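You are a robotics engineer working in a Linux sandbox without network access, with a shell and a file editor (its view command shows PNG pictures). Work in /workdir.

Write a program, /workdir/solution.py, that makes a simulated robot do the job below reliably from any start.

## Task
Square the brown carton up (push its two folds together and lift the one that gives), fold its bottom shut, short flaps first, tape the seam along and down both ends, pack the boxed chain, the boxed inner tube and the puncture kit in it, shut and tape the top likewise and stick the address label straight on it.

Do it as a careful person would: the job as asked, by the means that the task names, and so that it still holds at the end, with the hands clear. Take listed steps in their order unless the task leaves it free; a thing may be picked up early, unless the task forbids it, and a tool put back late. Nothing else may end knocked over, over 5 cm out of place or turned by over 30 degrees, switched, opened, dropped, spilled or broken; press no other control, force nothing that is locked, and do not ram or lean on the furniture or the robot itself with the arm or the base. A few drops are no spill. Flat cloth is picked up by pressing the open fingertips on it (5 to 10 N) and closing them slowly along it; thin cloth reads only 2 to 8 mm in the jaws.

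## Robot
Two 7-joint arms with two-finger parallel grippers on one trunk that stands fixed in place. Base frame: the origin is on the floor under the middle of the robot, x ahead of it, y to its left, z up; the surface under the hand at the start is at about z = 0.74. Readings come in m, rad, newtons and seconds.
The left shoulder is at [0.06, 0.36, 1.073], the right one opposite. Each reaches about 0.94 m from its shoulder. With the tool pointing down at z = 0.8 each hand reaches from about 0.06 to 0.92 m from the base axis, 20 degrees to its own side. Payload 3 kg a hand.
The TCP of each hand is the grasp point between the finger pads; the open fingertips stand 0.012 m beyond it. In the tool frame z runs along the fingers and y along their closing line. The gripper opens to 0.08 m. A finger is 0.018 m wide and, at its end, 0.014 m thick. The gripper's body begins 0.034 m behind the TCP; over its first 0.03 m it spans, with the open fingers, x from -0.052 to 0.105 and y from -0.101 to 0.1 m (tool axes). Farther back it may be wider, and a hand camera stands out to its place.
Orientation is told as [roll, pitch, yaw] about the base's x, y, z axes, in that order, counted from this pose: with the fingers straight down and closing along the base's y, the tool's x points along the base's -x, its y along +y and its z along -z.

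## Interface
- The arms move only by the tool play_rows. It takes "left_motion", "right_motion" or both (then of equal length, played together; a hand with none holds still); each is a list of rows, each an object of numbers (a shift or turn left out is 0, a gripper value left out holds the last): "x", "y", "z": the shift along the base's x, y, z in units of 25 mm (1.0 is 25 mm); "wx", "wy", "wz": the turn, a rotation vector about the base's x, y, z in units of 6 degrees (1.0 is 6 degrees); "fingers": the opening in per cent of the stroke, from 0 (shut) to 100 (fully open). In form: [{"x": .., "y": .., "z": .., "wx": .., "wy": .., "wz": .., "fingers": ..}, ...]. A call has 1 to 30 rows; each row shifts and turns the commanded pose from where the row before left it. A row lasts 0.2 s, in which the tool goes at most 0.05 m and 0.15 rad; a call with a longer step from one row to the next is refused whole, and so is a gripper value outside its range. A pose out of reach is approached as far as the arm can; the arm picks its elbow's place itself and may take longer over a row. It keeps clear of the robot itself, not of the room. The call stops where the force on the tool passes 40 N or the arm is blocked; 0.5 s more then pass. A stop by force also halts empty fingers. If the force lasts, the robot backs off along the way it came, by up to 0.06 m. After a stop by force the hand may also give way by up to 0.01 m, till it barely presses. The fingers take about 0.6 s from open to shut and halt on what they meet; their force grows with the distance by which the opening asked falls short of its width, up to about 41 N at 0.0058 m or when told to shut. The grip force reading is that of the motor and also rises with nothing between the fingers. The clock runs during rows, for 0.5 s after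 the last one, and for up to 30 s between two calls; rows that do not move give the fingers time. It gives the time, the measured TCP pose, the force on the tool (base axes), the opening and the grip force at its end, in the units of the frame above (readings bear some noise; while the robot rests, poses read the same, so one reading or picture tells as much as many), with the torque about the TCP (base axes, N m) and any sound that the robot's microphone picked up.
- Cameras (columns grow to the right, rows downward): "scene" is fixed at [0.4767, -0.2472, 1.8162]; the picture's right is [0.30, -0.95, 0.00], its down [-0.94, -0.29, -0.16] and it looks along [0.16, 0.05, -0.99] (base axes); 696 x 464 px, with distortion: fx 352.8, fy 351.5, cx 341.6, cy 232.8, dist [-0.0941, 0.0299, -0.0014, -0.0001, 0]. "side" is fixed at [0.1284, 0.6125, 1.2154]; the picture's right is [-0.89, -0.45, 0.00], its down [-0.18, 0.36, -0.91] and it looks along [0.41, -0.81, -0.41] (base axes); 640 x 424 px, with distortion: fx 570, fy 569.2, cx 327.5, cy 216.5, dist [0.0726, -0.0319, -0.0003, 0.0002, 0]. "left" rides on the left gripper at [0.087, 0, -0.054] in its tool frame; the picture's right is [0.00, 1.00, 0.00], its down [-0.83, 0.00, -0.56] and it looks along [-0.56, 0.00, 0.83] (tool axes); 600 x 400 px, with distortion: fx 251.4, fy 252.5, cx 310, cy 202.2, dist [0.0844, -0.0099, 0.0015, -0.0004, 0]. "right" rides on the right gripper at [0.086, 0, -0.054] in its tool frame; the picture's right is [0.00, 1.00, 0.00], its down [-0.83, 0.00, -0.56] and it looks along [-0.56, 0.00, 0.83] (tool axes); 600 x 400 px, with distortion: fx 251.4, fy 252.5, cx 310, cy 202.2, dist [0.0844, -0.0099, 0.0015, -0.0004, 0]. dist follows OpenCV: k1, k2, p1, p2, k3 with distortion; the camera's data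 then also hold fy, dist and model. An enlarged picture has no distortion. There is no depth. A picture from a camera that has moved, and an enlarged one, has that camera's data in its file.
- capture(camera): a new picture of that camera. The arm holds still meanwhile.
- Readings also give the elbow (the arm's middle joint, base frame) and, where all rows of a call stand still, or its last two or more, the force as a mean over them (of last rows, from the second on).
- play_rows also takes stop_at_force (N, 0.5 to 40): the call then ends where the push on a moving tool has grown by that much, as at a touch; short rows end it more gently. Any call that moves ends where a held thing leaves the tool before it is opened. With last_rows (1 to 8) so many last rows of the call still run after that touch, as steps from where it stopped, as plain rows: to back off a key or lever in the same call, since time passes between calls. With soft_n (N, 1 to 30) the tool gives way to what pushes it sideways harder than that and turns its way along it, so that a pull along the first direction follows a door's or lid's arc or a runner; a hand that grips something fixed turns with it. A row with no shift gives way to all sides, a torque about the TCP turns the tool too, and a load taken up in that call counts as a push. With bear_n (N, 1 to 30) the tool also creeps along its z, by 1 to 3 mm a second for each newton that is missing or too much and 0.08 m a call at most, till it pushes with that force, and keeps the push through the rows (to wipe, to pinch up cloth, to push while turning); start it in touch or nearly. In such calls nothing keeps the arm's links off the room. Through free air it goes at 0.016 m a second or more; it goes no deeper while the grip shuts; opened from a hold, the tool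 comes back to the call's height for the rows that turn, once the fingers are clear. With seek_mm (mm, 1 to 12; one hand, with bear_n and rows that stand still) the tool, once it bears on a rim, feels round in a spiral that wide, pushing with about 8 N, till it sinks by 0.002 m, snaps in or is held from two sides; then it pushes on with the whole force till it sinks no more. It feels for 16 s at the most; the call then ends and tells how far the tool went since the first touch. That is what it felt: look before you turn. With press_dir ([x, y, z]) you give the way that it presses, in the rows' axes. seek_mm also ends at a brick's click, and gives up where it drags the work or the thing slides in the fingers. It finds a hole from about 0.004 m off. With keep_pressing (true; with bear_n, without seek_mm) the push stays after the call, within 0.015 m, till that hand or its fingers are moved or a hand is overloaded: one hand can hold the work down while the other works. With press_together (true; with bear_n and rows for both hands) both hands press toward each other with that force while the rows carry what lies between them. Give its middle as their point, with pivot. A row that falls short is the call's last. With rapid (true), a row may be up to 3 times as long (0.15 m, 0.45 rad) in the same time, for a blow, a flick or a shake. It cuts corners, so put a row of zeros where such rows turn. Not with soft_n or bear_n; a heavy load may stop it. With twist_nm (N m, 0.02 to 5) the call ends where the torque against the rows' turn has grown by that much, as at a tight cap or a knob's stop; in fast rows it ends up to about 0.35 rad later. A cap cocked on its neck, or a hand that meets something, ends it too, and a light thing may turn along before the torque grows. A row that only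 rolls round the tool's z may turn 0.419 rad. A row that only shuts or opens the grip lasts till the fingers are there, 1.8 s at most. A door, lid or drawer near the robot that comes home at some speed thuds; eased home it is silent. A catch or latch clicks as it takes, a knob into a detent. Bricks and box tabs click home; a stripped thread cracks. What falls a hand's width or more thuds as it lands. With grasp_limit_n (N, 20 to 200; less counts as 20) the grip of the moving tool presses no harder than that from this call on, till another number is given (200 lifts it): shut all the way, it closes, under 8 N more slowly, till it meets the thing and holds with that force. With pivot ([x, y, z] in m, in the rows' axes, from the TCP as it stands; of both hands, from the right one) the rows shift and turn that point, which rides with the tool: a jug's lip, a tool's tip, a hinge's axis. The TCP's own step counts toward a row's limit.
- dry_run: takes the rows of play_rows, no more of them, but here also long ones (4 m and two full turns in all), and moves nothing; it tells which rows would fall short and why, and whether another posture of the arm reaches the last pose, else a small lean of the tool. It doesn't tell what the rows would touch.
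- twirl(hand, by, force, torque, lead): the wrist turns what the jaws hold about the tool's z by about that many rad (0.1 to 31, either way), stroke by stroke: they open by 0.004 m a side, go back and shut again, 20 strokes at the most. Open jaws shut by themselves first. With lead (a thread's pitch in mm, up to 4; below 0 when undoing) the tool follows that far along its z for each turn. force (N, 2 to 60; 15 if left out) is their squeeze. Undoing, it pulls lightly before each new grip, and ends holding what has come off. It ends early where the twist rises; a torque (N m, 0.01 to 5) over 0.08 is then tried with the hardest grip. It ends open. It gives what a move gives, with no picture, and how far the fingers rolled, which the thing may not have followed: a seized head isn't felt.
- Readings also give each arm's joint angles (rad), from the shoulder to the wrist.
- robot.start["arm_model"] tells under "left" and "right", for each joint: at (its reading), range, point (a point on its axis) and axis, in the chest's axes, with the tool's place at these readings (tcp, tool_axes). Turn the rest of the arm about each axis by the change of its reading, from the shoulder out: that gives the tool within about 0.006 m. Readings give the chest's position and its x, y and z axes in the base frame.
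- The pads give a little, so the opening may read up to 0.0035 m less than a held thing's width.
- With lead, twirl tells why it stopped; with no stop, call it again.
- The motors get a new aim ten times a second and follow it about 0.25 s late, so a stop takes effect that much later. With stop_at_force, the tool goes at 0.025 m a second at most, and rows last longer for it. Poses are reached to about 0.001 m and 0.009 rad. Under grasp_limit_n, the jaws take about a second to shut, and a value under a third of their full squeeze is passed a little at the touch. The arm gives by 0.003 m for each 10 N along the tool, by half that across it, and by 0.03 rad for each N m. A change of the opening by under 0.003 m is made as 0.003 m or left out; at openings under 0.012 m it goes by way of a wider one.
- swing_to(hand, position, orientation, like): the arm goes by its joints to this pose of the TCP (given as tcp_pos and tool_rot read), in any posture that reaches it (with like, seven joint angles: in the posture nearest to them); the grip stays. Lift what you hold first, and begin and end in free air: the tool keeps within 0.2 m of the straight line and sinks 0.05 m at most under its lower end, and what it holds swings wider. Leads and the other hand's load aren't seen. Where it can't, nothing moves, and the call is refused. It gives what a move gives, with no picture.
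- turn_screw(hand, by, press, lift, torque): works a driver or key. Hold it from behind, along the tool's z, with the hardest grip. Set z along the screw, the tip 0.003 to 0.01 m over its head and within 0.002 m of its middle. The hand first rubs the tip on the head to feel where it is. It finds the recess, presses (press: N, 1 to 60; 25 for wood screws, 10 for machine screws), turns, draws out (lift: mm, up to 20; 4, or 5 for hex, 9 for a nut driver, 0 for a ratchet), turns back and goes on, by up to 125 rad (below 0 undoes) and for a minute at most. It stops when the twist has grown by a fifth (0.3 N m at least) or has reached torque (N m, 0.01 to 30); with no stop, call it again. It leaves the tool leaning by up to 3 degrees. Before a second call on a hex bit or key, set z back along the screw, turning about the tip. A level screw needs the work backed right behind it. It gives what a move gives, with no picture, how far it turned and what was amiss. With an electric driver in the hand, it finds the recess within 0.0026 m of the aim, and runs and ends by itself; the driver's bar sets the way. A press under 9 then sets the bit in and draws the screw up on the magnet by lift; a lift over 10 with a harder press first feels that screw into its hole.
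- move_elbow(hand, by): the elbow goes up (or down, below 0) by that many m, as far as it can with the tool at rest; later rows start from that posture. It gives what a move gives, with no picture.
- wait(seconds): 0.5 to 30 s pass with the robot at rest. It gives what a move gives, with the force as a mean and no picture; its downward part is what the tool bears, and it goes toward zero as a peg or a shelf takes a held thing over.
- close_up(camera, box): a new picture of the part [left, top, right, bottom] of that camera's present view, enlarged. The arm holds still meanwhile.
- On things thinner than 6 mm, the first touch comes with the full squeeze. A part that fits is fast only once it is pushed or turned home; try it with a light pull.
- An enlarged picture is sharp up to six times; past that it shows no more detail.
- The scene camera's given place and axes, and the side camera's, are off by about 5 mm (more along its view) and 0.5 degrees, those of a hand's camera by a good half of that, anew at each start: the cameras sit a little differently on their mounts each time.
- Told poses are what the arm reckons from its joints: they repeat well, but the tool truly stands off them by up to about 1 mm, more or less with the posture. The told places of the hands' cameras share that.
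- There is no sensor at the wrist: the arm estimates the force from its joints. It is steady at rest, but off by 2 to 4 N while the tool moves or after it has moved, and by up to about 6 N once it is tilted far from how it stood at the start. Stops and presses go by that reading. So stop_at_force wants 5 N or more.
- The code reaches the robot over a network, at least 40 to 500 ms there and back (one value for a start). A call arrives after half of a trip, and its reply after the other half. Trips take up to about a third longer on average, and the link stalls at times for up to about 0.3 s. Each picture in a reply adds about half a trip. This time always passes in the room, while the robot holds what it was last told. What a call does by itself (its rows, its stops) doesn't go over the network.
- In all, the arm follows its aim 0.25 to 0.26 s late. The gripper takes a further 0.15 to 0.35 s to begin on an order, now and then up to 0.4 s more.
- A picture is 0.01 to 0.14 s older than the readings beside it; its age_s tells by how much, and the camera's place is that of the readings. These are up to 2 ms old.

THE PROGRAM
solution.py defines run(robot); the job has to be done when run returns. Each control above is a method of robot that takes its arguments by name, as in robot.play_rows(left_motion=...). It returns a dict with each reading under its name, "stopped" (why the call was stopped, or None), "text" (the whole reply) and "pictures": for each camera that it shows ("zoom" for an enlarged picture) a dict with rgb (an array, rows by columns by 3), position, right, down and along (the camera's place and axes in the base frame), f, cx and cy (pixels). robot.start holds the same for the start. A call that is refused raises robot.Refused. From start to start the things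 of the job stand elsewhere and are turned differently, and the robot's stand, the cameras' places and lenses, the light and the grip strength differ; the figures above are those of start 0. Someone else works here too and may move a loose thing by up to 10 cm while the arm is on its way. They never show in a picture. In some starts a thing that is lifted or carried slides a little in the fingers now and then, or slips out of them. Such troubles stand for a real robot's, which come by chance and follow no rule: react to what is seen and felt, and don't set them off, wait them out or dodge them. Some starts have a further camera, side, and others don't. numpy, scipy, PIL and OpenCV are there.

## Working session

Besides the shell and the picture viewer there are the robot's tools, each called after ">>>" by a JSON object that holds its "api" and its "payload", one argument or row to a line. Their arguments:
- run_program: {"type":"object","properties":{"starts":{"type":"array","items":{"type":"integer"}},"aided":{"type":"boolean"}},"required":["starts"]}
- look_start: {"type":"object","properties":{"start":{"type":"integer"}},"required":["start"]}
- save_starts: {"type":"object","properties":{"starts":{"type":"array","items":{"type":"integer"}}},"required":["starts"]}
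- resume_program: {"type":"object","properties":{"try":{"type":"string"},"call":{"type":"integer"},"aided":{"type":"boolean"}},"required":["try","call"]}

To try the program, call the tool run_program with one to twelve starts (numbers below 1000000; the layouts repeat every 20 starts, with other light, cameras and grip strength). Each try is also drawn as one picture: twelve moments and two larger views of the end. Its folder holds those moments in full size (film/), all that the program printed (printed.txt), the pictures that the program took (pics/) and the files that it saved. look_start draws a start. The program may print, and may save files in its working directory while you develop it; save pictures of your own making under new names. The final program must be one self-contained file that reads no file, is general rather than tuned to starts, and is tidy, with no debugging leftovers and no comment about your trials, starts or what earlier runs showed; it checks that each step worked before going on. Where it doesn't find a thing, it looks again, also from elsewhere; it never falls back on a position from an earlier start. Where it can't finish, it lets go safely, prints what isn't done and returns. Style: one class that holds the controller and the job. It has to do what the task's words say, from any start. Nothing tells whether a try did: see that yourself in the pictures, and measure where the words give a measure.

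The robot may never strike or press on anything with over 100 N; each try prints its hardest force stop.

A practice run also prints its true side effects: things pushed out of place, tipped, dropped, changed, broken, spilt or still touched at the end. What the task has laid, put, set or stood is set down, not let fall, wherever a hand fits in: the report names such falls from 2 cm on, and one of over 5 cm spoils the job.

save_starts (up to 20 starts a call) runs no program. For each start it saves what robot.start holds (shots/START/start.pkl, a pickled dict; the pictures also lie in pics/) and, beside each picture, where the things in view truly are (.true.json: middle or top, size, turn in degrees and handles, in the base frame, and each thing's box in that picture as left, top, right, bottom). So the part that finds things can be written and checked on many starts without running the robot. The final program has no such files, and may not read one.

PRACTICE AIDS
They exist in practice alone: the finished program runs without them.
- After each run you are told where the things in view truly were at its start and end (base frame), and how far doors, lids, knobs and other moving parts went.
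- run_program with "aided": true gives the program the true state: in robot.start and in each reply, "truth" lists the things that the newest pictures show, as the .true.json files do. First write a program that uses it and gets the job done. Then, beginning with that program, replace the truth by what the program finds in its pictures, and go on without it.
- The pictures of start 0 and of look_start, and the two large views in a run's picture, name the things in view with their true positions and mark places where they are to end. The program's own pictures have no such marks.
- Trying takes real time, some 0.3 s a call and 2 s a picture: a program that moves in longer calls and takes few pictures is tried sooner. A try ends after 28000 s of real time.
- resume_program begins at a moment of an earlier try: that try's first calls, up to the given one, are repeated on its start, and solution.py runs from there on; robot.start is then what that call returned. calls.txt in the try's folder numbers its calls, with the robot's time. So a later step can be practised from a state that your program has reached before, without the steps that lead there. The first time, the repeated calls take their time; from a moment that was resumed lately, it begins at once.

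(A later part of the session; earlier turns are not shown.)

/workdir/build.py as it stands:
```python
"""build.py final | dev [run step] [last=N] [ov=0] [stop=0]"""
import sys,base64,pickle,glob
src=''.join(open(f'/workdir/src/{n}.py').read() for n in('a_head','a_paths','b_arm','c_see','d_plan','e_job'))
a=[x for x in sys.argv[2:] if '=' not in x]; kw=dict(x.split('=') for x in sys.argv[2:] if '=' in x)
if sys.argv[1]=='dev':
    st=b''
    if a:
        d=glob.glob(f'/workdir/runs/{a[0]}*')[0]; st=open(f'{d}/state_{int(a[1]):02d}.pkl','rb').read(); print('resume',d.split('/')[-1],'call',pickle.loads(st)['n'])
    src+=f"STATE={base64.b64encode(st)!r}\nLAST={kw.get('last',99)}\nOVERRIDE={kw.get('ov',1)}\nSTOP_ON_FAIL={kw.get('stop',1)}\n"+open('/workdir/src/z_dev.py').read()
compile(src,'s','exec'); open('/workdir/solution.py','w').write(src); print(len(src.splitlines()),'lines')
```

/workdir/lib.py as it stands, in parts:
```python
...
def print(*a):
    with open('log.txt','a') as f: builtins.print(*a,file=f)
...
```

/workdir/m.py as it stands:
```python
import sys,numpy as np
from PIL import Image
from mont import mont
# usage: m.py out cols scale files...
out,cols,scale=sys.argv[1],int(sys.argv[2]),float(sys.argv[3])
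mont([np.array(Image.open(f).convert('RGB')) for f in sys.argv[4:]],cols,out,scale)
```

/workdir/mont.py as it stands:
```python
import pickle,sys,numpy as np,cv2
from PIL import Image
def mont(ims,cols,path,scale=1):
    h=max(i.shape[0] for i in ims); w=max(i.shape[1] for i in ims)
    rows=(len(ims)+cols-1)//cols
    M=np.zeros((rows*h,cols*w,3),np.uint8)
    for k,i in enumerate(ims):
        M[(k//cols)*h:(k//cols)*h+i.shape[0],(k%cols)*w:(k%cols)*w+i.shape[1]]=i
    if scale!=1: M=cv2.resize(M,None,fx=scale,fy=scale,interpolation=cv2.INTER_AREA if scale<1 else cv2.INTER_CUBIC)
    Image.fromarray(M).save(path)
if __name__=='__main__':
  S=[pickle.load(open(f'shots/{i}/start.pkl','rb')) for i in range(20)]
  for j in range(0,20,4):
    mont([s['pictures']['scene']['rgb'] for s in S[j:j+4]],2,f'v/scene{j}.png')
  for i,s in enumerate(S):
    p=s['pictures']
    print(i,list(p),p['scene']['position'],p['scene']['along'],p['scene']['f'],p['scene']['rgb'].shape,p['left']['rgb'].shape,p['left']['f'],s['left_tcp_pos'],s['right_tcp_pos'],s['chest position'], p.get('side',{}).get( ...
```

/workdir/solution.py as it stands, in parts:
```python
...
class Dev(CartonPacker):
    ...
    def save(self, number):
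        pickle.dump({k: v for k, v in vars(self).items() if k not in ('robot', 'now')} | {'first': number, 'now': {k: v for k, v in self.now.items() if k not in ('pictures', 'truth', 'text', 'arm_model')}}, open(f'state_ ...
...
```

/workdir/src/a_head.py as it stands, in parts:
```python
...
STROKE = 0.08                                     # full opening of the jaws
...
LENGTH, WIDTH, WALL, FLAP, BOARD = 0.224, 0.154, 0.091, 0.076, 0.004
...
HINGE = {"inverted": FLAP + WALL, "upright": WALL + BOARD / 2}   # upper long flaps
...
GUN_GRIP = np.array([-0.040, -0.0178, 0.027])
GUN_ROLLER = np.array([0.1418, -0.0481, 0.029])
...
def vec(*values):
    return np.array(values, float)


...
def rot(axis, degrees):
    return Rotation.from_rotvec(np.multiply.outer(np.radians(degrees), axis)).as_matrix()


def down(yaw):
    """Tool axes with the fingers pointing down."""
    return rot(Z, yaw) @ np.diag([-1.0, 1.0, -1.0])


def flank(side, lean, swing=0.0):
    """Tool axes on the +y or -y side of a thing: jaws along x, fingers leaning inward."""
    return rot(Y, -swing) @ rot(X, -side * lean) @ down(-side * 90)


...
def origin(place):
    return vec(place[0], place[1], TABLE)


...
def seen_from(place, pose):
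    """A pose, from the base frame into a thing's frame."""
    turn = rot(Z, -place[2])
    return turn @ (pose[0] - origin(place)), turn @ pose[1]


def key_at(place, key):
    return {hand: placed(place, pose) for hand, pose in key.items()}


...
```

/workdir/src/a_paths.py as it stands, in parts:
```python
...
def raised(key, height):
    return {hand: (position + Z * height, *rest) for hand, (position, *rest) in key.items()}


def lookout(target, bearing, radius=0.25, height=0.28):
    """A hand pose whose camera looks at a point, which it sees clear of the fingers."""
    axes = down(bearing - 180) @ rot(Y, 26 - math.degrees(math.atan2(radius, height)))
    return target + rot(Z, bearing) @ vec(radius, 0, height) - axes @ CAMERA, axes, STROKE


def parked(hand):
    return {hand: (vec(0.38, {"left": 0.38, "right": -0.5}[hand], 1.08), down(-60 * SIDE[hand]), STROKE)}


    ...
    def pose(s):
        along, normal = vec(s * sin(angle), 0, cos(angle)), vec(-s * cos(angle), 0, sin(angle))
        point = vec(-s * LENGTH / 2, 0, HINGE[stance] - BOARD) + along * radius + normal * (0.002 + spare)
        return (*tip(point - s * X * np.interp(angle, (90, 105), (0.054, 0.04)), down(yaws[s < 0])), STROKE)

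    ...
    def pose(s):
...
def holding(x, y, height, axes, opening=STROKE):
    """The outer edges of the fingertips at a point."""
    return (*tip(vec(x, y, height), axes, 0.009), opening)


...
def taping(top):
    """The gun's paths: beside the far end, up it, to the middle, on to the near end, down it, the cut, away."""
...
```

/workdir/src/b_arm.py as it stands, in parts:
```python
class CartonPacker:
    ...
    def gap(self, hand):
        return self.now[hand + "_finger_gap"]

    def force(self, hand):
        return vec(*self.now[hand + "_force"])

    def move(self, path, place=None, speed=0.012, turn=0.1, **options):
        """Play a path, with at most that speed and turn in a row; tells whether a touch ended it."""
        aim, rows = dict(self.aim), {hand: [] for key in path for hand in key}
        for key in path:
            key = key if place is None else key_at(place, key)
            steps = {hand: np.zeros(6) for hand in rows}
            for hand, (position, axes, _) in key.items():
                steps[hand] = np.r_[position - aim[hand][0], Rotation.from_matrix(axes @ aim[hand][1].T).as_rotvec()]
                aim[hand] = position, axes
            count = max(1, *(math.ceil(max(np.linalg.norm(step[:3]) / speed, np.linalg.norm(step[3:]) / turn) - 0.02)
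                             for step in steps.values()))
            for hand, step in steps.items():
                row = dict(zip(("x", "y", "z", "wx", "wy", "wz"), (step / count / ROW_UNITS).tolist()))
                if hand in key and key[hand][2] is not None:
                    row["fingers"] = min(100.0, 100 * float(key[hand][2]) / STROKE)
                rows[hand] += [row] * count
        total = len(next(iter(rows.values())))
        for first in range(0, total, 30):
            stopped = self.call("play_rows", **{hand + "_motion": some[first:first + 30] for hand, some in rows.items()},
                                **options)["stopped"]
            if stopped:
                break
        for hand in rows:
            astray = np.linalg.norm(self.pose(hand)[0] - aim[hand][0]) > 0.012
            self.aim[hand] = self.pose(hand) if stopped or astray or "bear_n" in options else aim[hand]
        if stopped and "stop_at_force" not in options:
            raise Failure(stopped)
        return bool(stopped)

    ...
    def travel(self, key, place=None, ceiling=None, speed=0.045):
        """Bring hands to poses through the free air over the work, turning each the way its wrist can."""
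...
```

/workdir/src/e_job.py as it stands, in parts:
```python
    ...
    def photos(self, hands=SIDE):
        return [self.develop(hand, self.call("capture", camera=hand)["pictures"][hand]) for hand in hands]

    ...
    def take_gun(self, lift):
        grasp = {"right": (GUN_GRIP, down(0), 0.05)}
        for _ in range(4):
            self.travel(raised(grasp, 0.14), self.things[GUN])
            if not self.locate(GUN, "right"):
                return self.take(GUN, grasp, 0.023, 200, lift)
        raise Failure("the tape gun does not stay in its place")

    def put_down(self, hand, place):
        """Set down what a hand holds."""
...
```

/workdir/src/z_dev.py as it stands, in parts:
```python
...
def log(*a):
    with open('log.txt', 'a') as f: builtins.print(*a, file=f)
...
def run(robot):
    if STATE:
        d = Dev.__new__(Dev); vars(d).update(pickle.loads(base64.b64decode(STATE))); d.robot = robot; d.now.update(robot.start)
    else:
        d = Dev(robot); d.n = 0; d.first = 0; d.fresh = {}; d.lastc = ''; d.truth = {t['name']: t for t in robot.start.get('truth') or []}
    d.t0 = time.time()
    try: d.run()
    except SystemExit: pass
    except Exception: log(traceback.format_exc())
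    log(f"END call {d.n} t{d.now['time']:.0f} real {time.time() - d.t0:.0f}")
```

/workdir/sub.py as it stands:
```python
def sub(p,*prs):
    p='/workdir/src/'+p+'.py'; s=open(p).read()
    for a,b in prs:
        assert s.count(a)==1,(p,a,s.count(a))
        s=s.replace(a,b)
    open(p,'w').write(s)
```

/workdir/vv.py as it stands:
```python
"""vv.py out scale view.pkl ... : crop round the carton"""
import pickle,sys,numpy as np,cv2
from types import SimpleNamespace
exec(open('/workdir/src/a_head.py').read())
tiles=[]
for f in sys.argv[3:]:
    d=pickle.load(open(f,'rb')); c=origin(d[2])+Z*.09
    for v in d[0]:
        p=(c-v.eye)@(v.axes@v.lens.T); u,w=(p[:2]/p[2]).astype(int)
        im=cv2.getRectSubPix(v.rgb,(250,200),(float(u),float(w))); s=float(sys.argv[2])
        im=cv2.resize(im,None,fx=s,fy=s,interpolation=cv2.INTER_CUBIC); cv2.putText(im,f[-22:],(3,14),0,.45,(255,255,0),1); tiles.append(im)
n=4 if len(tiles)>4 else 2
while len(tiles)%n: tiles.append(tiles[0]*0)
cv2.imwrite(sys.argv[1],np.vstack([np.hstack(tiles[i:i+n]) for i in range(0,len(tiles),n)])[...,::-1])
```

```bash
cd /workdir && python3 - <<'E'
s=open('build.py').read()
s=s.replace("""open('/workdir/src/z_dev.py').read()
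""","""open('/workdir/src/z_dev.py').read()
    if 'exp' in kw: src+=open(kw['exp']).read()
""")
open('build.py','w').write(s)
from sub import sub
sub('z_dev',("    try: d.run()\n","    try: experiment(d) if 'experiment' in globals() else d.run()\n"))
E
cat > exp_tape.py <<'E'

def gunlog(d, r, tag=''):
    T = {t['name']: t for t in r.get('truth') or []}; g = T.get('red tape gun'); s = ''
    top = HINGE[d.stance] + BOARD / 2
    p, a = seen_from(d.place, d.pose('right')); ax = a @ down(0).T
    ro = p + ax @ (GUN_ROLLER - GUN_GRIP)
    s = f"hand roller {np.round((ro - Z * top) * 1000, 1)} p{np.degrees(np.arctan2(-ax[0, 0], -ax[2, 0])):.0f}"
    if g:
        c = seen_from(d.place, (vec(*g['centre']), EYE))[0]; h = seen_from(d.place, (vec(*g['handles'][0]), EYE))[0]
        w = c - h; pit = np.degrees(np.arctan2(-w[0], -w[2])) + np.degrees(np.arctan2(0.0178, 0.0872))
        A = rot(Y, pit) @ np.column_stack([-Z, X, -Y]); ro = c + A @ vec(*GUN_ROLLER[:2], 0)
        s += f" true {np.round((ro - Z * top) * 1000, 1)} p{pit:.0f}"
    c = T.get('brown carton')
    log(d.n, tag, s, 'g', d.gap('right'), 'F', np.round(d.force('right') @ rot(Z, d.place[2]), 1), 'Ty', round(d.now['right_torque'][1], 2), c and c['centre'][:2], ' '.join(l for l in r['text'].splitlines() if 'heard' in l))
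def fine(d, path, speed, turn=.1, per=2):
    for key in path:
        a = seen_from(d.place, d.aim['right']); b = key['right']; rv = Rotation.from_matrix(b[1] @ a[1].T).as_rotvec()
        n = max(1, math.ceil(max(np.linalg.norm(b[0] - a[0]) / speed, np.linalg.norm(rv) / turn) / per))
        for f in np.linspace(0, 1, n + 1)[1:]:
            d.move([{'right': (a[0] + f * (b[0] - a[0]), Rotation.from_rotvec(rv * f).as_matrix() @ a[1], None)}], d.place, speed, turn); gunlog(d, d.now)
def ends(d):
    t = origin(d.place) + Z * (HINGE[d.stance] - .03); u = rot(Z, d.place[2]) @ X
    d.travel({'left': lookout(t - u * .11, 150, .2, .24), 'right': lookout(t + u * .11, -50, .2, .24)})
    v = d.photos(); pickle.dump(([SimpleNamespace(**{k: ({} if k == 'edges' else x) for k, x in vars(v).items()}) for v in v], d.stance, d.place), open(f'ends_{d.n:03d}.pkl', 'wb'))
E
cat exp_tape.py - > /tmp/e.py <<'E'
def experiment(d):
    self = d; d.truthlog = 1
    def hold(height, opening): return {"left": holding(-0.06, 0, top + height, rot(Y, -30) @ down(0), opening)}
    def steady(y, height): return {"left": holding(0, y, top + height, flank(1, 40))}
    top = HINGE[self.stance] + BOARD / 2; paths = taping(top)
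    self.travel(key_at(self.place, hold(0.08, STROKE)) | parked("right"))
    self.move([hold(0.03, STROKE), hold(-0.005, 0.062)], self.place, 0.008)
    self.take_gun(0.04)
    self.travel(paths.far_end[0], self.place, top + 0.02, 0.035)
    self.move(paths.far_end[1:], self.place, 0.02); gunlog(d, d.now)
    fine(d, paths.rise, .005); fine(d, paths.first_half, .009)
    self.move([raised(hold(0, None), 0.03)], self.place, 0.01)
    position, axes, _ = hold(0.06, None)["left"]
    self.move([{"left": (position + vec(-0.03, 0.17, 0), axes, None)}, steady(0.17, 0.05), steady(0.06, 0.02)], self.place, 0.035, 0.14)
    self.move([steady(0.06, -0.003)], self.place, 0.006)
    fine(d, paths.second_half, .012, .08, 5); fine(d, paths.descent, .005); fine(d, paths.cut, .006, .06, 3)
    self.move(paths.away, self.place, 0.03)
    self.move([steady(0.06, 0.03), steady(0.2, 0.13)], self.place, 0.025)
    self.put_down("right", self.gun_home); self.angles[:4] = 90
    ends(d)
E
python3 build.py dev 049_start14 14 exp=/tmp/e.py
```

```text
resume 049_start14 call 204
1584 lines
```

>>> {"api": "resume_program", "payload": {
  "try": "049_start14",
  "call": 204,
  "aided": true
}}

```text
start 14: the program ran to its end; ended at 726 s after 69 calls; force stops 0; side effects: none; picture: runs/050_start14/film.png
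truly, at the start (base frame, m): brown carton middle [0.569, -0.099, 0.742], turned -86.0 degrees; boxed chain middle [0.553, 0.209, 0.757], turned 4.0 degrees; brown carton inside top [0.53, -0.102, 0.819], turned -86.0 degrees; boxed inner tube middle [0.547, 0.289, 0.766], turned 4.0 degrees; puncture kit middle [0.56, 0.129, 0.756], turned 4.0 degrees; address label middle [0.744, -0.305, 0.815], turned -98.0 degrees; brown carton back wall middle [0.579, -0.249, 0.751], turned to 178.0 degrees (shut 90.0, open 0.0); brown carton back top flap middle [0.663, -0.244, 0.751], turned to 0.0 degrees (shut 90.0, open 0.0); brown carton right wall middle [0.581, -0.284, 0.744], turned to 2.0 degrees (shut 90.0, open 0.0); brown carton right top flap middle [0.661, -0.279, 0.744], turned to 0.0 degrees (shut 90.0, open 0.0); brown carton back bottom flap middle [0.495, -0.254, 0.751], turned to 0.0 degrees (shut 90.0, open 0.0); order tray middle [0.553, 0.209, 0.747], turned -86.0 degrees; brown carton right bottom flap middle [0.501, -0.289, 0.744], turned to -0.0 degrees (shut 90.0, open 0.0); label feeder middle [0.769, -0.309, 0.777], turned -98.0 degrees; brown carton front top flap middle [0.653, -0.094, 0.742], turned to 0.0 degrees (shut 90.0, open 0.0); brown carton left wall middle [0.567, -0.064, 0.749], turned to 2.0 degrees (shut 90.0, open 0.0)
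truly, at the end (base frame, m): brown carton middle [0.596, -0.08, 0.787], turned -2.0 degrees; boxed chain middle [0.543, -0.154, 0.76], turned -93.0 degrees; brown carton inside top [0.594, -0.157, 0.748], turned -2.0 degrees; boxed inner tube middle [0.604, -0.156, 0.766], turned -92.0 degrees; puncture kit middle [0.657, -0.158, 0.759], turned -93.0 degrees; address label middle [0.744, -0.305, 0.815], turned -98.0 degrees; brown carton right top flap middle [0.669, -0.16, 0.829], turned to 90.0 degrees (shut 90.0, open 0.0); brown carton left top flap middle [0.522, -0.153, 0.829], turned to 90.0 degrees (shut 90.0, open 0.0); label feeder middle [0.769, -0.309, 0.777], turned -98.0 degrees; brown carton right wall middle [0.708, -0.161, 0.787], turned to 88.3 degrees (shut 90.0, open 0.0); brown carton left wall middle [0.484, -0.153, 0.787], turned to 88.3 degrees (shut 90.0, open 0.0); brown carton back top flap middle [0.597, -0.195, 0.833], turned to 90.1 degrees (shut 90.0, open 0.0); brown carton front top flap middle [0.595, -0.118, 0.833], turned to 90.3 degrees (shut 90.0, open 0.0); brown carton back wall middle [0.595, -0.234, 0.787], turned to 91.7 degrees (shut 90.0, open 0.0); brown carton right bottom flap middle [0.669, -0.16, 0.745], turned to 89.7 degrees (shut 90.0, open 0.0); brown carton left bottom flap middle [0.522, -0.153, 0.745], turned to 89.7 degrees (shut 90.0, open 0.0)
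truly, parts that move: brown carton back wall turns from 90 (shut) to 0 (open) degrees: 178 at the start, 45 to 178 on the way, 91.7 at the end; brown carton back top flap turns from 90 (shut) to 0 (open) degrees: 0 at the start, -132.2 to 90.3 on the way, 90.1 at the end; brown carton right wall turns from 90 (shut) to 0 (open) degrees: 2 at the start, 2 to 135 on the way, 88.3 at the end; brown carton right top flap turns from 90 (shut) to 0 (open) degrees: 0 at the start, -1.3 to 134.7 on the way, 90 at the end; brown carton back bottom flap turns from 90 (shut) to 0 (open) degrees: 0 at the start, -2 to 90.3 on the way, 90 at the end; brown carton right bottom flap turns from 90 (shut) to 0 (open) degrees: -0 at the start, -0 to 150.4 on the way, 89.7 at the end; brown carton front top flap turns from 90 (shut) to 0 (open) degrees: 0 at the start, -131.1 to 90.3 on the way, 90.3 at the end; brown carton left wall turns from 90 (shut) to 0 (open) degrees: 2 at the start, 2 to 135 on the way, 88.3 at the end
```

```bash
cd /workdir && grep -v "text call\|^   " runs/050_start14/log.txt | sed 's/  */ /g' | cut -c1-170; sed -i 's/(250,200)/(int(sys.argv[2].split(",")[1]) if "," in sys.argv[2] else 250,200)/; s/s=float(sys.argv\[2\])/s=float(sys.argv[2].split(",")[0])/' vv.py; python3 vv.py /tmp/a.png 2,300 runs/050_start14/ends*.pkl
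```

```text
214 hand roller [140.3 -1.9 -50.5] p0 true [139.5 -2.1 -49.3] p1 g 0.022 F [ 0.4 -3.6 -2.5] Ty 0.5 [0.593, -0.08] 
215 hand roller [130. -0.8 -50.1] p0 true [126.9 -0.6 -48.8] p1 g 0.022 F [-1.6 -3.8 -2.9] Ty 0.48 [0.593, -0.08] 
216 hand roller [126.3 -2.2 -50. ] p-1 true [124.4 -1.9 -49.3] p-1 g 0.022 F [ 2.8 -2.7 -3.4] Ty -0.15 [0.593, -0.08] heard: rip
217 hand roller [125.9 -2.5 -41.5] p-1 true [124.7 -1.9 -40.4] p-1 g 0.022 F [ 1.7 -2.9 -3.6] Ty -0.37 [0.593, -0.08] heard: snap, rip
218 hand roller [126. -2. -32.] p-1 true [124.4 -1.9 -31.3] p-1 g 0.022 F [ 1.6 -2.6 -4.3] Ty -0.24 [0.593, -0.08] heard: rip
219 hand roller [125.7 -1.4 -22.9] p-1 true [124.6 -0.9 -21.4] p-1 g 0.022 F [ 2.1 -2.8 -6.9] Ty -0.27 [0.593, -0.08] 
220 hand roller [126. -1.9 -12.6] p-1 true [125.9 -1.9 -11.8] p-1 g 0.022 F [ 2.7 -1.9 -3.1] Ty -0.25 [0.593, -0.08] heard: rip
221 hand roller [125.5 -2. -3.2] p-1 true [124.4 -1.9 -2.3] p-1 g 0.022 F [ 3.1 -1.9 -1.5] Ty -0.24 [0.593, -0.08] 
222 hand roller [121. -1.9 3. ] p-0 true [118.5 -2. 4.7] p1 g 0.022 F [ 0.2 -2.2 -0.6] Ty 0.13 [0.593, -0.08] heard: rip
223 hand roller [119.5 -1.5 4.9] p-1 true [119.4 -1.1 5.7] p-1 g 0.022 F [ 1.6 -1.1 -3.4] Ty -0.1 [0.593, -0.08] 
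224 hand roller [117.1 -1.7 7.6] p-1 true [115.4 -1.3 8.7] p-1 g 0.022 F [ 3.9 -2.4 0.1] Ty -0.26 [0.593, -0.08] 
225 hand roller [96.3 -1.4 10.8] p0 true [95.4 -1. 11.7] p1 g 0.022 F [ 0.3 -1.7 7.5] Ty 0.51 [0.593, -0.08] 
226 hand roller [80.2 -0.3 10.9] p0 true [79.3 -0.7 11.7] p1 g 0.022 F [ 0.2 -4.1 8.3] Ty 0.65 [0.593, -0.08] heard: rip
227 hand roller [63.8 -0.8 10.8] p0 true [63.4 -1.4 11.7] p1 g 0.022 F [ 0.5 -3.1 8.2] Ty 0.55 [0.593, -0.08] heard: rip
228 hand roller [47.6 -0.6 10.7] p0 true [44.9 -1.1 12.2] p1 g 0.022 F [ 0.2 -1.4 8.6] Ty 0.58 [0.593, -0.08] heard: rip
229 hand roller [32.2 -0.1 10.7] p0 true [29.8 -0.7 12.2] p1 g 0.022 F [-0.7 -2. 9.3] Ty 0.64 [0.593, -0.08] heard: rip
230 hand roller [15.7 -1.1 10.7] p0 true [13.9 -1.4 12.2] p1 g 0.022 F [-1. -2.9 10.8] Ty 0.66 [0.593, -0.08] heard: rip
231 hand roller [ 0.1 -0.5 10.6] p0 true [-2.2 -1.1 12.2] p1 g 0.022 F [-0.3 -2.5 9.3] Ty 0.8 [0.593, -0.08] 
235 hand roller [-12. -0.2 11.1] p-9 true [-14.5 -0.7 11.8] p-8 g 0.022 F [ 2.1 -4.8 21.5] Ty 0.19 [0.593, -0.08] heard: rip
236 hand roller [-25.5 -0.4 11.6] p-18 true [-26.1 -1.2 11.3] p-18 g 0.022 F [ 1.3 -2.5 20.8] Ty -0.44 [0.593, -0.08] heard: rip
237 hand roller [-45.4 -0.5 11.8] p-26 true [-45.8 -1. 11.4] p-26 g 0.022 F [-0.9 -2.4 9.1] Ty -0.26 [0.593, -0.08] heard: rip
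238 hand roller [-60. -0.7 7.7] p-38 true [-55.4 -0.8 11. ] p-39 g 0.0227 F [-3.6 -3.6 16.2] Ty -0.82 [0.593, -0.08] 
239 hand roller [-81.2 -1.8 6.3] p-48 true [-76.6 -1.8 11.1] p-50 g 0.0227 F [-3.1 -4.2 4.9] Ty -0.21 [0.593, -0.08] heard: rip
240 hand roller [-106.5 -2.1 9.3] p-59 true [-105. -1.9 11.2] p-59 g 0.0223 F [-1.8 -3.2 0.9] Ty 0.01 [0.593, -0.08] heard: rip
241 hand roller [-112.7 -2.6 11.3] p-58 true [-112.3 -2.1 11.3] p-58 g 0.022 F [-2.7 -2.2 -0.1] Ty 0.29 [0.593, -0.08] 
242 hand roller [-121.3 -1.3 5.5] p-57 true [-121.1 -1.3 5.1] p-57 g 0.022 F [-3.4 -2.3 -0.9] Ty 0.59 [0.593, -0.08] 
243 hand roller [-126.1 -1.9 2.8] p-57 true [-127.3 -1.6 1.2] p-56 g 0.022 F [-2.4 -2. -3.1] Ty 0.65 [0.593, -0.08] 
244 hand roller [-127.9 -1.3 -2.2] p-57 true [-129.3 -1.7 -3.8] p-56 g 0.022 F [-2.9 -2.2 -1. ] Ty 0.73 [0.593, -0.08] 
245 hand roller [-129. -2.3 -5.4] p-58 true [-129.7 -1.7 -6.5] p-57 g 0.022 F [-2. -3.6 -2.7] Ty 0.75 [0.593, -0.08] 
246 hand roller [-126.8 -2. -14. ] p-57 true [-128.3 -1.6 -15.8] p-56 g 0.022 F [-5.8 -2.4 -4.1] Ty 0.81 [0.593, -0.08] 
247 hand roller [-125.6 -1.9 -17.4] p-57 true [-127.9 -1.5 -20. ] p-55 g 0.022 F [-7.4 -2.4 -2.1] Ty 1.31 [0.594, -0.08] heard: rip
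248 hand roller [-125.4 -2. -26.6] p-57 true [-126.4 -1.5 -28.7] p-56 g 0.022 F [-7.7 -3. -3. ] Ty 1.17 [0.594, -0.08] 
249 hand roller [-125.7 -1.9 -34.6] p-57 true [-126.4 -1.5 -36.7] p-56 g 0.022 F [-8.9 -2.9 -3.7] Ty 1.22 [0.594, -0.08] 
250 hand roller [-125.3 -1.9 -42.6] p-57 true [-126.4 -1.5 -44.7] p-56 g 0.022 F [-7. -3.1 -3.5] Ty 1.19 [0.594, -0.08] heard: rip
251 hand roller [-125. -2. -50.7] p-57 true [-126.4 -1.5 -52.7] p-56 g 0.022 F [-6.5 -2.6 -3. ] Ty 1.15 [0.594, -0.08] heard: snap, rip
252 hand roller [-125.1 -2.4 -59.4] p-57 true [-127.6 -1.5 -62.5] p-55 g 0.022 F [-6.9 -4.2 -0.8] Ty 1.19 [0.594, -0.08] heard: rip
253 hand roller [-125.1 -2.2 -60.1] p-52 true [-127.8 -2.1 -62.8] p-51 g 0.022 F [-6.2 -1.7 -3.8] Ty 1.3 [0.594, -0.08] 
254 hand roller [-124.7 -2.3 -58.6] p-49 true [-126.8 -1.7 -60.5] p-47 g 0.022 F [-5.8 -3. -4.4] Ty 1.07 [0.594, -0.08] 
255 hand roller [-124.4 -1.4 -56. ] p-45 true [-127.1 -1.3 -58.2] p-43 g 0.022 F [-6.2 -4.8 -4.9] Ty 0.94 [0.594, -0.08] 
256 hand roller [-126. -1.4 -56.9] p-40 true [-127.5 -1.8 -57.8] p-39 g 0.022 F [-5. -2.6 -4.9] Ty 1.06 [0.594, -0.08] heard: snap
257 hand roller [-127.9 -1.5 -56.4] p-35 true [-131.3 -1.4 -58.1] p-33 g 0.022 F [-6.3 -2.8 -3.9] Ty 1.09 [0.594, -0.08] 
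258 hand roller [-132.5 -0.2 -56.5] p-29 true [-134.3 -1. -56.6] p-28 g 0.022 F [-12.4 -2.8 0.7] Ty 1.13 [0.595, -0.08] 
259 hand roller [-135.2 0.3 -54.8] p-24 true [-136.8 -0.6 -55.3] p-23 g 0.022 F [-15. -5.4 4.1] Ty 1.32 [0.596, -0.08] 
260 hand roller [-142.6 -1.9 -56.2] p-25 true [-145.5 -2. -56.1] p-24 g 0.022 F [-1.7 -0.9 -4. ] Ty 0.53 [0.596, -0.08] 
261 hand roller [-157.4 -1.7 -56.2] p-25 true [-158.6 -1.6 -56.1] p-24 g 0.022 F [-1.4 -3.3 -2.8] Ty 0.54 [0.596, -0.08] 
262 hand roller [-171.4 -1.5 -56.2] p-25 true [-175.8 -1.2 -57.3] p-23 g 0.022 F [-0.8 -3.6 -2.2] Ty 0.54 [0.596, -0.08] 
END call 273 t724 real 311
```

View /tmp/a.png

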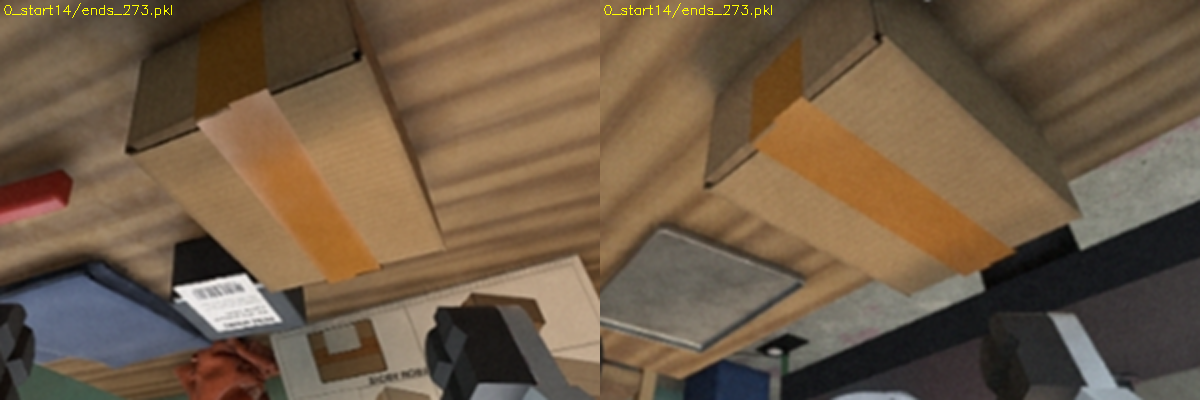

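```bash
cd /workdir && ls v | head -30; python3 - <<'E'
from PIL import Image
im=Image.open('/workdir/start0/pics/000_side.png'); print(im.size)
im.crop((10,50,240,250)).resize((920,800),Image.LANCZOS).save('/tmp/a.png')
E
grep -l -i "board" runs/00*/solution.py | head
```

```text
a.png
scene0.png
scene12.png
scene16.png
scene4.png
scene8.png
(640, 424)
```

View /tmp/a.png

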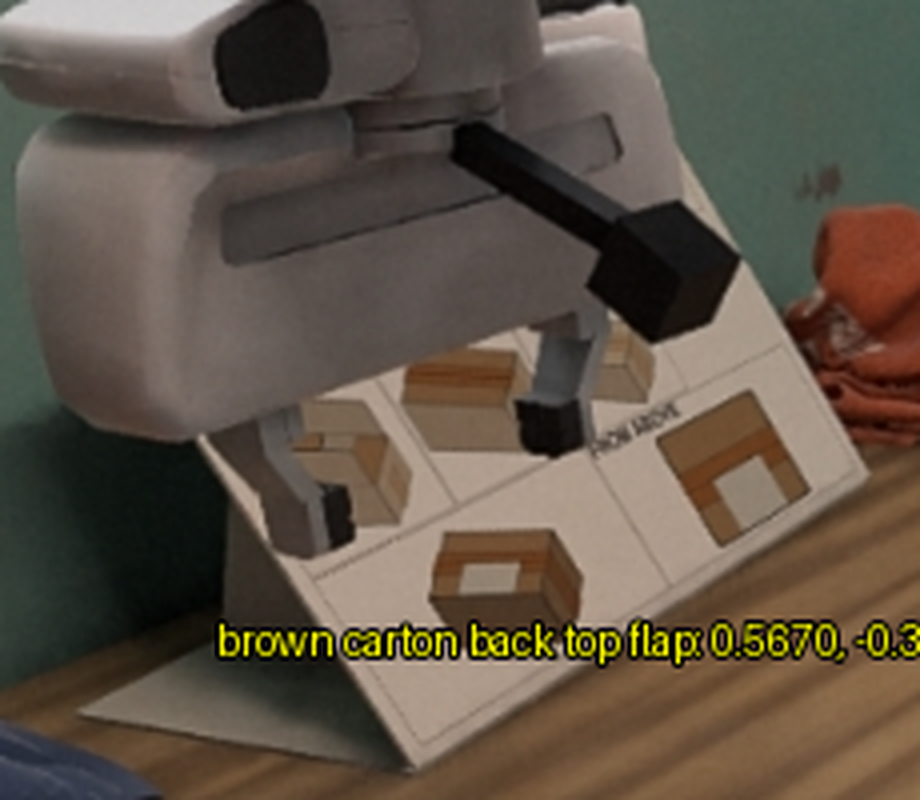

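```bash
cd /workdir && ls runs/00[1-3]*/pics/*zoom*.png | head -40; python3 m.py /tmp/a.png 5 0.4 $(ls runs/00[1-3]*/pics/*zoom*.png | head -20)
```

```text
runs/002_start0/pics/001_zoom.png
runs/002_start0/pics/002_zoom.png
runs/002_start0/pics/003_zoom.png
runs/002_start0/pics/004_zoom.png
runs/002_start0/pics/005_zoom.png
runs/002_start0/pics/006_zoom.png
```

View /tmp/a.png

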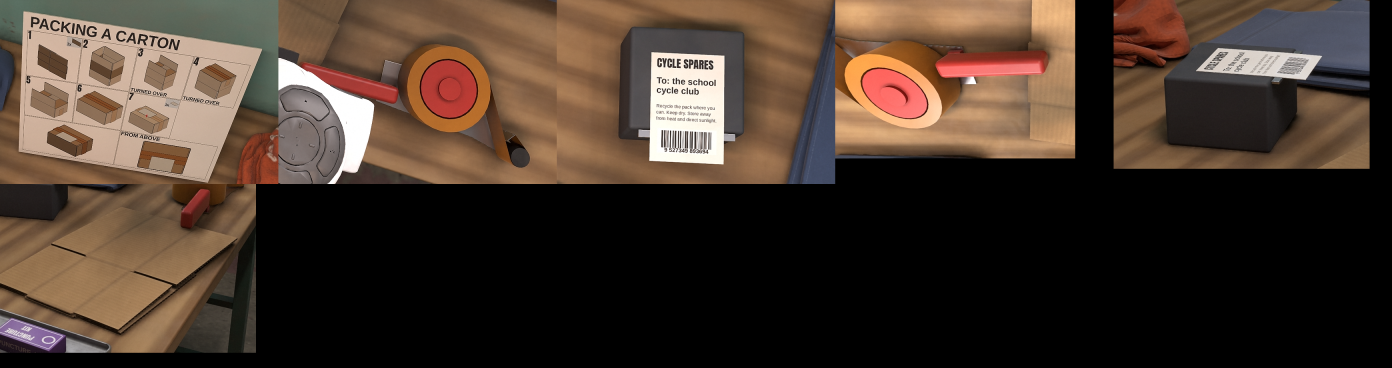

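```bash
cd /workdir && python3 - <<'E'
from PIL import Image
im=Image.open('/workdir/runs/002_start0/pics/001_zoom.png'); print(im.size)
W=Image.new('RGB',(1500,500))
for i,b in enumerate([(110,300,240,400),(465,135,595,235),(170,215,300,315)]): W.paste(im.crop(b).resize((500,385),Image.BICUBIC),(500*i,0))
W.crop((0,0,1500,385)).save('/tmp/a.png')
E
```

```text
(696, 460)
```

View /tmp/a.png

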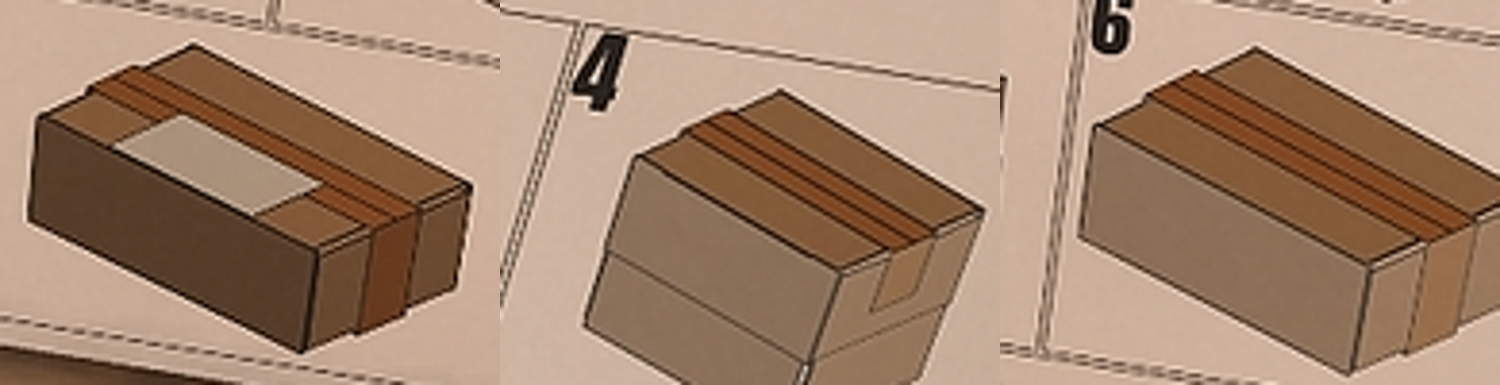

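```bash
cd /workdir && f(){ sed -n "$2p" runs/049_start$1/trace.txt | grep -v capture | sed 's/play_rows //; s/  */ /g' | cut -c1-330; }; f 0 125,130; f 7 126,166 | tail -n 22 | cut -c1-250; ls runs/049_start7/film runs/049_start0/film
```

```text
126 t361 travel splay l p[ 0.568 -0.128 0.946] F[0.0, 0.4, -0.8] g0.0801 q[-2.15 -0.55 2.82 1.71 0.7 0.81 -1.45] r p[ 0.554 -0.238 0.945] F[-2.2, -0.5, 4.5] g0.0798 q[-1.52 -0.67 1.6 2.33 1.24 1.15 -2.1 ] bB90 bT1 bW91 fB90 fT0 lT0 lW89 rB90 rT1 rW89 [('rton', [0.571, -0.107, 0.787], -8.0, 90)]
127 t365 splay f l p[ 0.569 -0.127 0.896] F[0.5, -0.3, 0.0] g0.0801 q[-2.09 -0.64 2.76 1.71 0.83 0.77 -1.55] r p[ 0.554 -0.238 0.905] F[-1.6, -0.4, 1.6] g0.0798 q[-2.48 -0.15 2.67 2.4 0.79 0.63 -1.89] bB90 bT1 bW91 fB90 fT0 lB90 lT0 lW89 rT1 rW89 [('rton', [0.571, -0.107, 0.787], -8.0, 90)]
128 t374 wait splay f bB90 bT1 bW91 fB90 fT0 lB90 lT0 lW89 rT1 rW89 [('rton', [0.571, -0.107, 0.787], -8.0, 90)]
129 t379 splay f l p[ 0.576 -0.073 0.878] F[0.5, 0.3, -1.2] g0.0801 q[-1.86 -0.72 2.44 1.75 0.85 0.87 -1.57] r p[ 0.545 -0.292 0.878] F[-0.9, -0.5, 3.3] g0.0798 q[-2.19 -0.24 2.32 2.43 0.71 0.6 -1.88] bB90 bT-55 bW91 fB90 fT-53 lB90 lT0 lW89 rT1 rW89 [('rton', [0.571, -0.106, 0.787], -8.0, 90)]
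130 t381 travel watch l p[ 0.496 -0.045 1.08 ] F[0.9, 1.1, -1.2] g0.0801 q[-1.21 -0.05 1.93 2.1 0.22 0.79 -0.55] r p[ 0.624 -0.32 1.08 ] F[-1.3, 0.6, 1.8] g0.0798 q[-2.25 -0.2 2.18 1.87 0.41 1.32 -2.22] bT-53 bW91 fT-52 lB90 lT0 lW89 rB90 rT1 rW89 [('rton', [0.571, -0.106, 0.787], -8.0, 90)]
140 t388 travel splay l p[ 0.672 -0.122 0.945] F[-0.8, 0.9, -0.6] g0.0801 q[ 0.04 0.96 0.84 1.34 -0.43 0.88 -0.79] r p[ 0.671 -0.235 0.946] F[-2.3, -0.8, 2.0] g0.0799 q[-1. 0.95 1.3 1.93 -0.67 0.92 -1.03] bB90 bT1 bW92 fB90 fT0 lB90 lT0 lW88 rT1 rW88
141 t393 splay f l p[ 0.674 -0.054 0.815] F[-1.7, 0.9, 7.3] g0.0801 q[ 0.08 1.03 0.66 1.4 -0.58 0.84 -0.74] r p[ 0.671 -0.302 0.814] F[-1.1, 0.4, 8.6] g0.0799 q[-0.87 0.98 1. 1.91 -0.93 0.83 -0.97] bB90 bT-129 bW92 fB90 fT-134 lB90 lW88 rB90 rT1 rW88
142 t403 wait splay f bB90 bT-130 bW92 fB90 fT-134 lB90 lW88 rB90 rT1 rW88 [('rton', [0.669, -0.099, 0.787], -1.0, 90)]
143 t406 splay f l p[ 0.673 -0.068 0.878] F[-1.1, 3.3, -0.3] g0.0801 q[ 0.04 0.95 0.73 1.42 -0.51 0.88 -0.77] r p[ 0.671 -0.29 0.878] F[-1.4, 0.2, 0.0] g0.0799 q[-0.96 0.93 1.14 1.93 -0.82 0.9 -1.02] bB90 bT-78 bW92 fB90 fT-81 lT0 lW88 rB90 rT1 rW88 
144 t408 travel watch l p[ 0.607 -0.04 1.08 ] F[-0.3, 1.3, -0.6] g0.0801 q[-0.2 0.4 0.92 1.76 -0.25 0.89 -0.36] r p[ 0.735 -0.315 1.08 ] F[-1.1, -1.1, 0.1] g0.0799 q[-0.82 0.93 1.33 1.33 -0.61 1.53 -1.6 ] bB90 bT-78 bW92 fB90 fT-81 lT0 lW88 rT1 rW88 
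147 t432 travel pinch_and_carry l p[ 0.558 -0.132 0.937] F[0.5, 1.1, -1.1] g0.04 q[ 0.2 0.76 0.76 1.53 -0.56 1.09 -0.49] r p[ 0.78 -0.223 0.938] F[-1.8, 1.1, 1.4] g0.0398 q[-0.47 1.02 1.03 1.31 -0.86 1.28 -0.99] bT-78 bW92 fB90 fT-81 lB90 lT0 lW88 rB
148 t435 gently pinch_and_carry l p[ 0.558 -0.132 0.892] F[-1.1, 0.2, 0.4] g0.04 q[ 0.2 0.82 0.74 1.55 -0.61 1.02 -0.46] r p[ 0.78 -0.224 0.892] F[-1.4, 0.3, 1.9] g0.0398 q[-0.46 1.06 0.98 1.33 -0.89 1.21 -0.97] bB90 bT-78 bW92 fT-81 lB90 lT0 lW88 rB
149 t436 pinch_and_carry carry l p[ 0.558 -0.132 0.892] F[-0.3, -0.2, 0.4] g0.0033 q[ 0.2 0.82 0.74 1.55 -0.62 1.02 -0.47] r p[ 0.78 -0.224 0.891] F[-1.2, 0.9, 1.7] g0.0033 q[-0.46 1.06 0.98 1.33 -0.89 1.21 -0.97] bT-78 bW92 fB90 fT-81 lB90 lT-0 lW88
150 t438 step pinch_and_carry l p[ 0.558 -0.132 0.9 ] F[0.3, 0.8, -1.3] g0.0033 q[ 0.2 0.81 0.74 1.54 -0.61 1.03 -0.47] r p[ 0.78 -0.224 0.9 ] F[-1.1, 1.3, 0.6] g0.0033 q[-0.46 1.05 0.99 1.33 -0.88 1.22 -0.98] bT-78 bW92 fB90 fT-81 lB90 lT0 lW88 rB90
151 t441 bring pinch_and_carry l p[ 0.507 -0.198 0.9 ] F[-1.3, 1.0, 0.0] g0.0033 q[ 0.34 0.87 0.75 1.45 -0.63 1.08 -0.5 ] r p[ 0.714 -0.321 0.9 ] F[0.1, 1.9, -1.5] g0.0033 q[-0.8 0.87 1.05 1.73 -0.86 1.08 -0.87] bT-78 bW92 fB90 fT-81 lB90 lT0 lW88 rB
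152 t442 step pinch_and_carry l p[ 0.507 -0.198 0.893] F[0.8, -0.5, 0.0] g0.0033 q[ 0.34 0.88 0.74 1.45 -0.64 1.07 -0.5 ] r p[ 0.714 -0.321 0.892] F[-2.6, 2.5, 2.0] g0.0033 q[-0.79 0.88 1.04 1.73 -0.87 1.06 -0.86] bT-78 bW92 fB90 fT-81 lB90 lT0 lW88 
153 t444 pinch_and_carry carry l p[ 0.507 -0.198 0.893] F[-0.5, 2.2, -0.1] g0.0403 q[ 0.34 0.88 0.75 1.45 -0.64 1.07 -0.51] r p[ 0.714 -0.322 0.892] F[-0.8, 0.4, 1.0] g0.0403 q[-0.8 0.88 1.04 1.74 -0.87 1.06 -0.86] bT-78 bW92 fB90 fT-81 lB90 lT0 lW88
154 t446 travel watch l p[ 0.545 -0.124 1.081] F[-0.4, 1.4, -0.1] g0.0801 q[-0.03 0.42 0.91 1.74 -0.31 0.88 -0.17] r p[ 0.674 -0.397 1.08 ] F[-0.3, 1.7, 1.7] g0.0801 q[-1.18 0.86 1.46 1.62 -0.58 1.48 -1.68] bT-78 bW92 fB90 fT-81 lB90 lT0 lW88 rB90 rT
157 t453 travel pack l p[0.38 0.381 1.081] F[1.2, 1.3, -0.4] g0.0801 q[-0.45 -0.78 0.34 2.7 0.26 1.2 -1.34] r p[0.64 0.023 0.916] F[-0.5, 0.5, 2.0] g0.0581 q[ 0.03 0.93 0.78 1.28 -0.46 1.37 0.77] fB90 fT-81 lB90 lT0 lW88 rB90 rT-0 rW88 [('rton', [0.6
159 t456 take pack r p[0.638 0.024 0.801] F[-0.1, -1.1, 3.0] g0.0581 q[ 0.07 1.09 0.72 1.29 -0.53 1.21 0.77] bB90 fB90 fT-81 lB90 lT0 lW88 rB90 rT-0 rW88 [('rton', [0.622, -0.18, 0.787], -11.0, 90)]
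160 t458 gently take r p[0.638 0.023 0.766] F[-2.1, -0.5, 3.5] g0.0581 q[ 0.09 1.15 0.69 1.26 -0.54 1.17 0.76] bB90 fB90 fT-81 lB90 lT0 lW88 rB90 rT-0 rW88 [('rton', [0.622, -0.18, 0.787], -11.0, 90)]
161 t460 take pack r p[0.638 0.023 0.765] F[-2.1, -0.4, 3.5] g0.0389 q[ 0.09 1.15 0.69 1.26 -0.54 1.17 0.76] bB90 fB90 fT-81 lB90 lT0 lW88 rB90 rT-0 rW88 [('rton', [0.622, -0.18, 0.787], -11.0, 90)]
162 t461 step take r p[0.638 0.023 0.806] F[-0.9, 1.8, 0.1] g0.0389 q[ 0.06 1.09 0.73 1.3 -0.54 1.22 0.78] bB90 fB90 fT-81 lB90 lT0 lW88 rB90 rT-0 rW88 [('rton', [0.622, -0.18, 0.787], -11.0, 90), (' kit', [0.639, 0.023, 0.797], 2.0, 0)]
163 t466 travel pack r p[ 0.644 -0.263 0.886] F[-0.2, 1.7, 2.9] g0.0389 q[-0.54 0.47 0.78 2.16 -1.36 0.74 -0.06] bB90 bT-78 bW92 fB90 fT-81 lT0 lW88 rB90 rT-0 rW88 [('rton', [0.622, -0.18, 0.787], -11.0, 90), (' kit', [0.649, -0.263, 0.877], 79.0, 28
164 t468 pack f r p[ 0.644 -0.263 0.801] F[0.5, 1.5, 2.3] g0.0389 q[-0.44 0.67 0.67 2.1 -1.6 0.75 0.12] bB90 bT-78 bW92 fB90 fT-81 lB90 lW88 rB90 rT-0 rW88 [('rton', [0.622, -0.18, 0.787], -11.0, 90), (' kit', [0.648, -0.263, 0.793], 80.0, 29)]
165 t470 pack f r p[ 0.649 -0.263 0.787] F[-0.9, 1.0, 2.6] g0.0389 q[-0.42 0.71 0.64 2.07 -1.65 0.75 0.16] bB90 bT-78 bW92 fB90 fT-80 lB90 lW88 rB90 rT-1 rW88 [('rton', [0.622, -0.18, 0.787], -11.0, 90), (' kit', [0.654, -0.263, 0.779], 79.0, 29)]
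166 t471 pack f r p[ 0.65 -0.263 0.787] F[-0.4, 0.9, 3.0] g0.0488 q[-0.42 0.71 0.64 2.07 -1.65 0.75 0.17] bB90 bT-78 bW92 fB90 fT-80 lB90 lW88 rB90 rT-1 rW88 [('rton', [0.622, -0.18, 0.787], -11.0, 90), (' kit', [0.66, -0.263, 0.759], 80.0, 0)]
runs/049_start0/film:
00_0s.png
01_41s.png
02_61s.png
03_78s.png
04_99s.png
05_123s.png
06_157s.png
07_193s.png
08_226s.png
09_274s.png
10_338s.png
11_385s.png

runs/049_start7/film:
00_0s.png
01_49s.png
02_79s.png
03_107s.png
04_147s.png
05_194s.png
06_257s.png
07_329s.png
08_408s.png
09_510s.png
10_645s.png
11_769s.png
```

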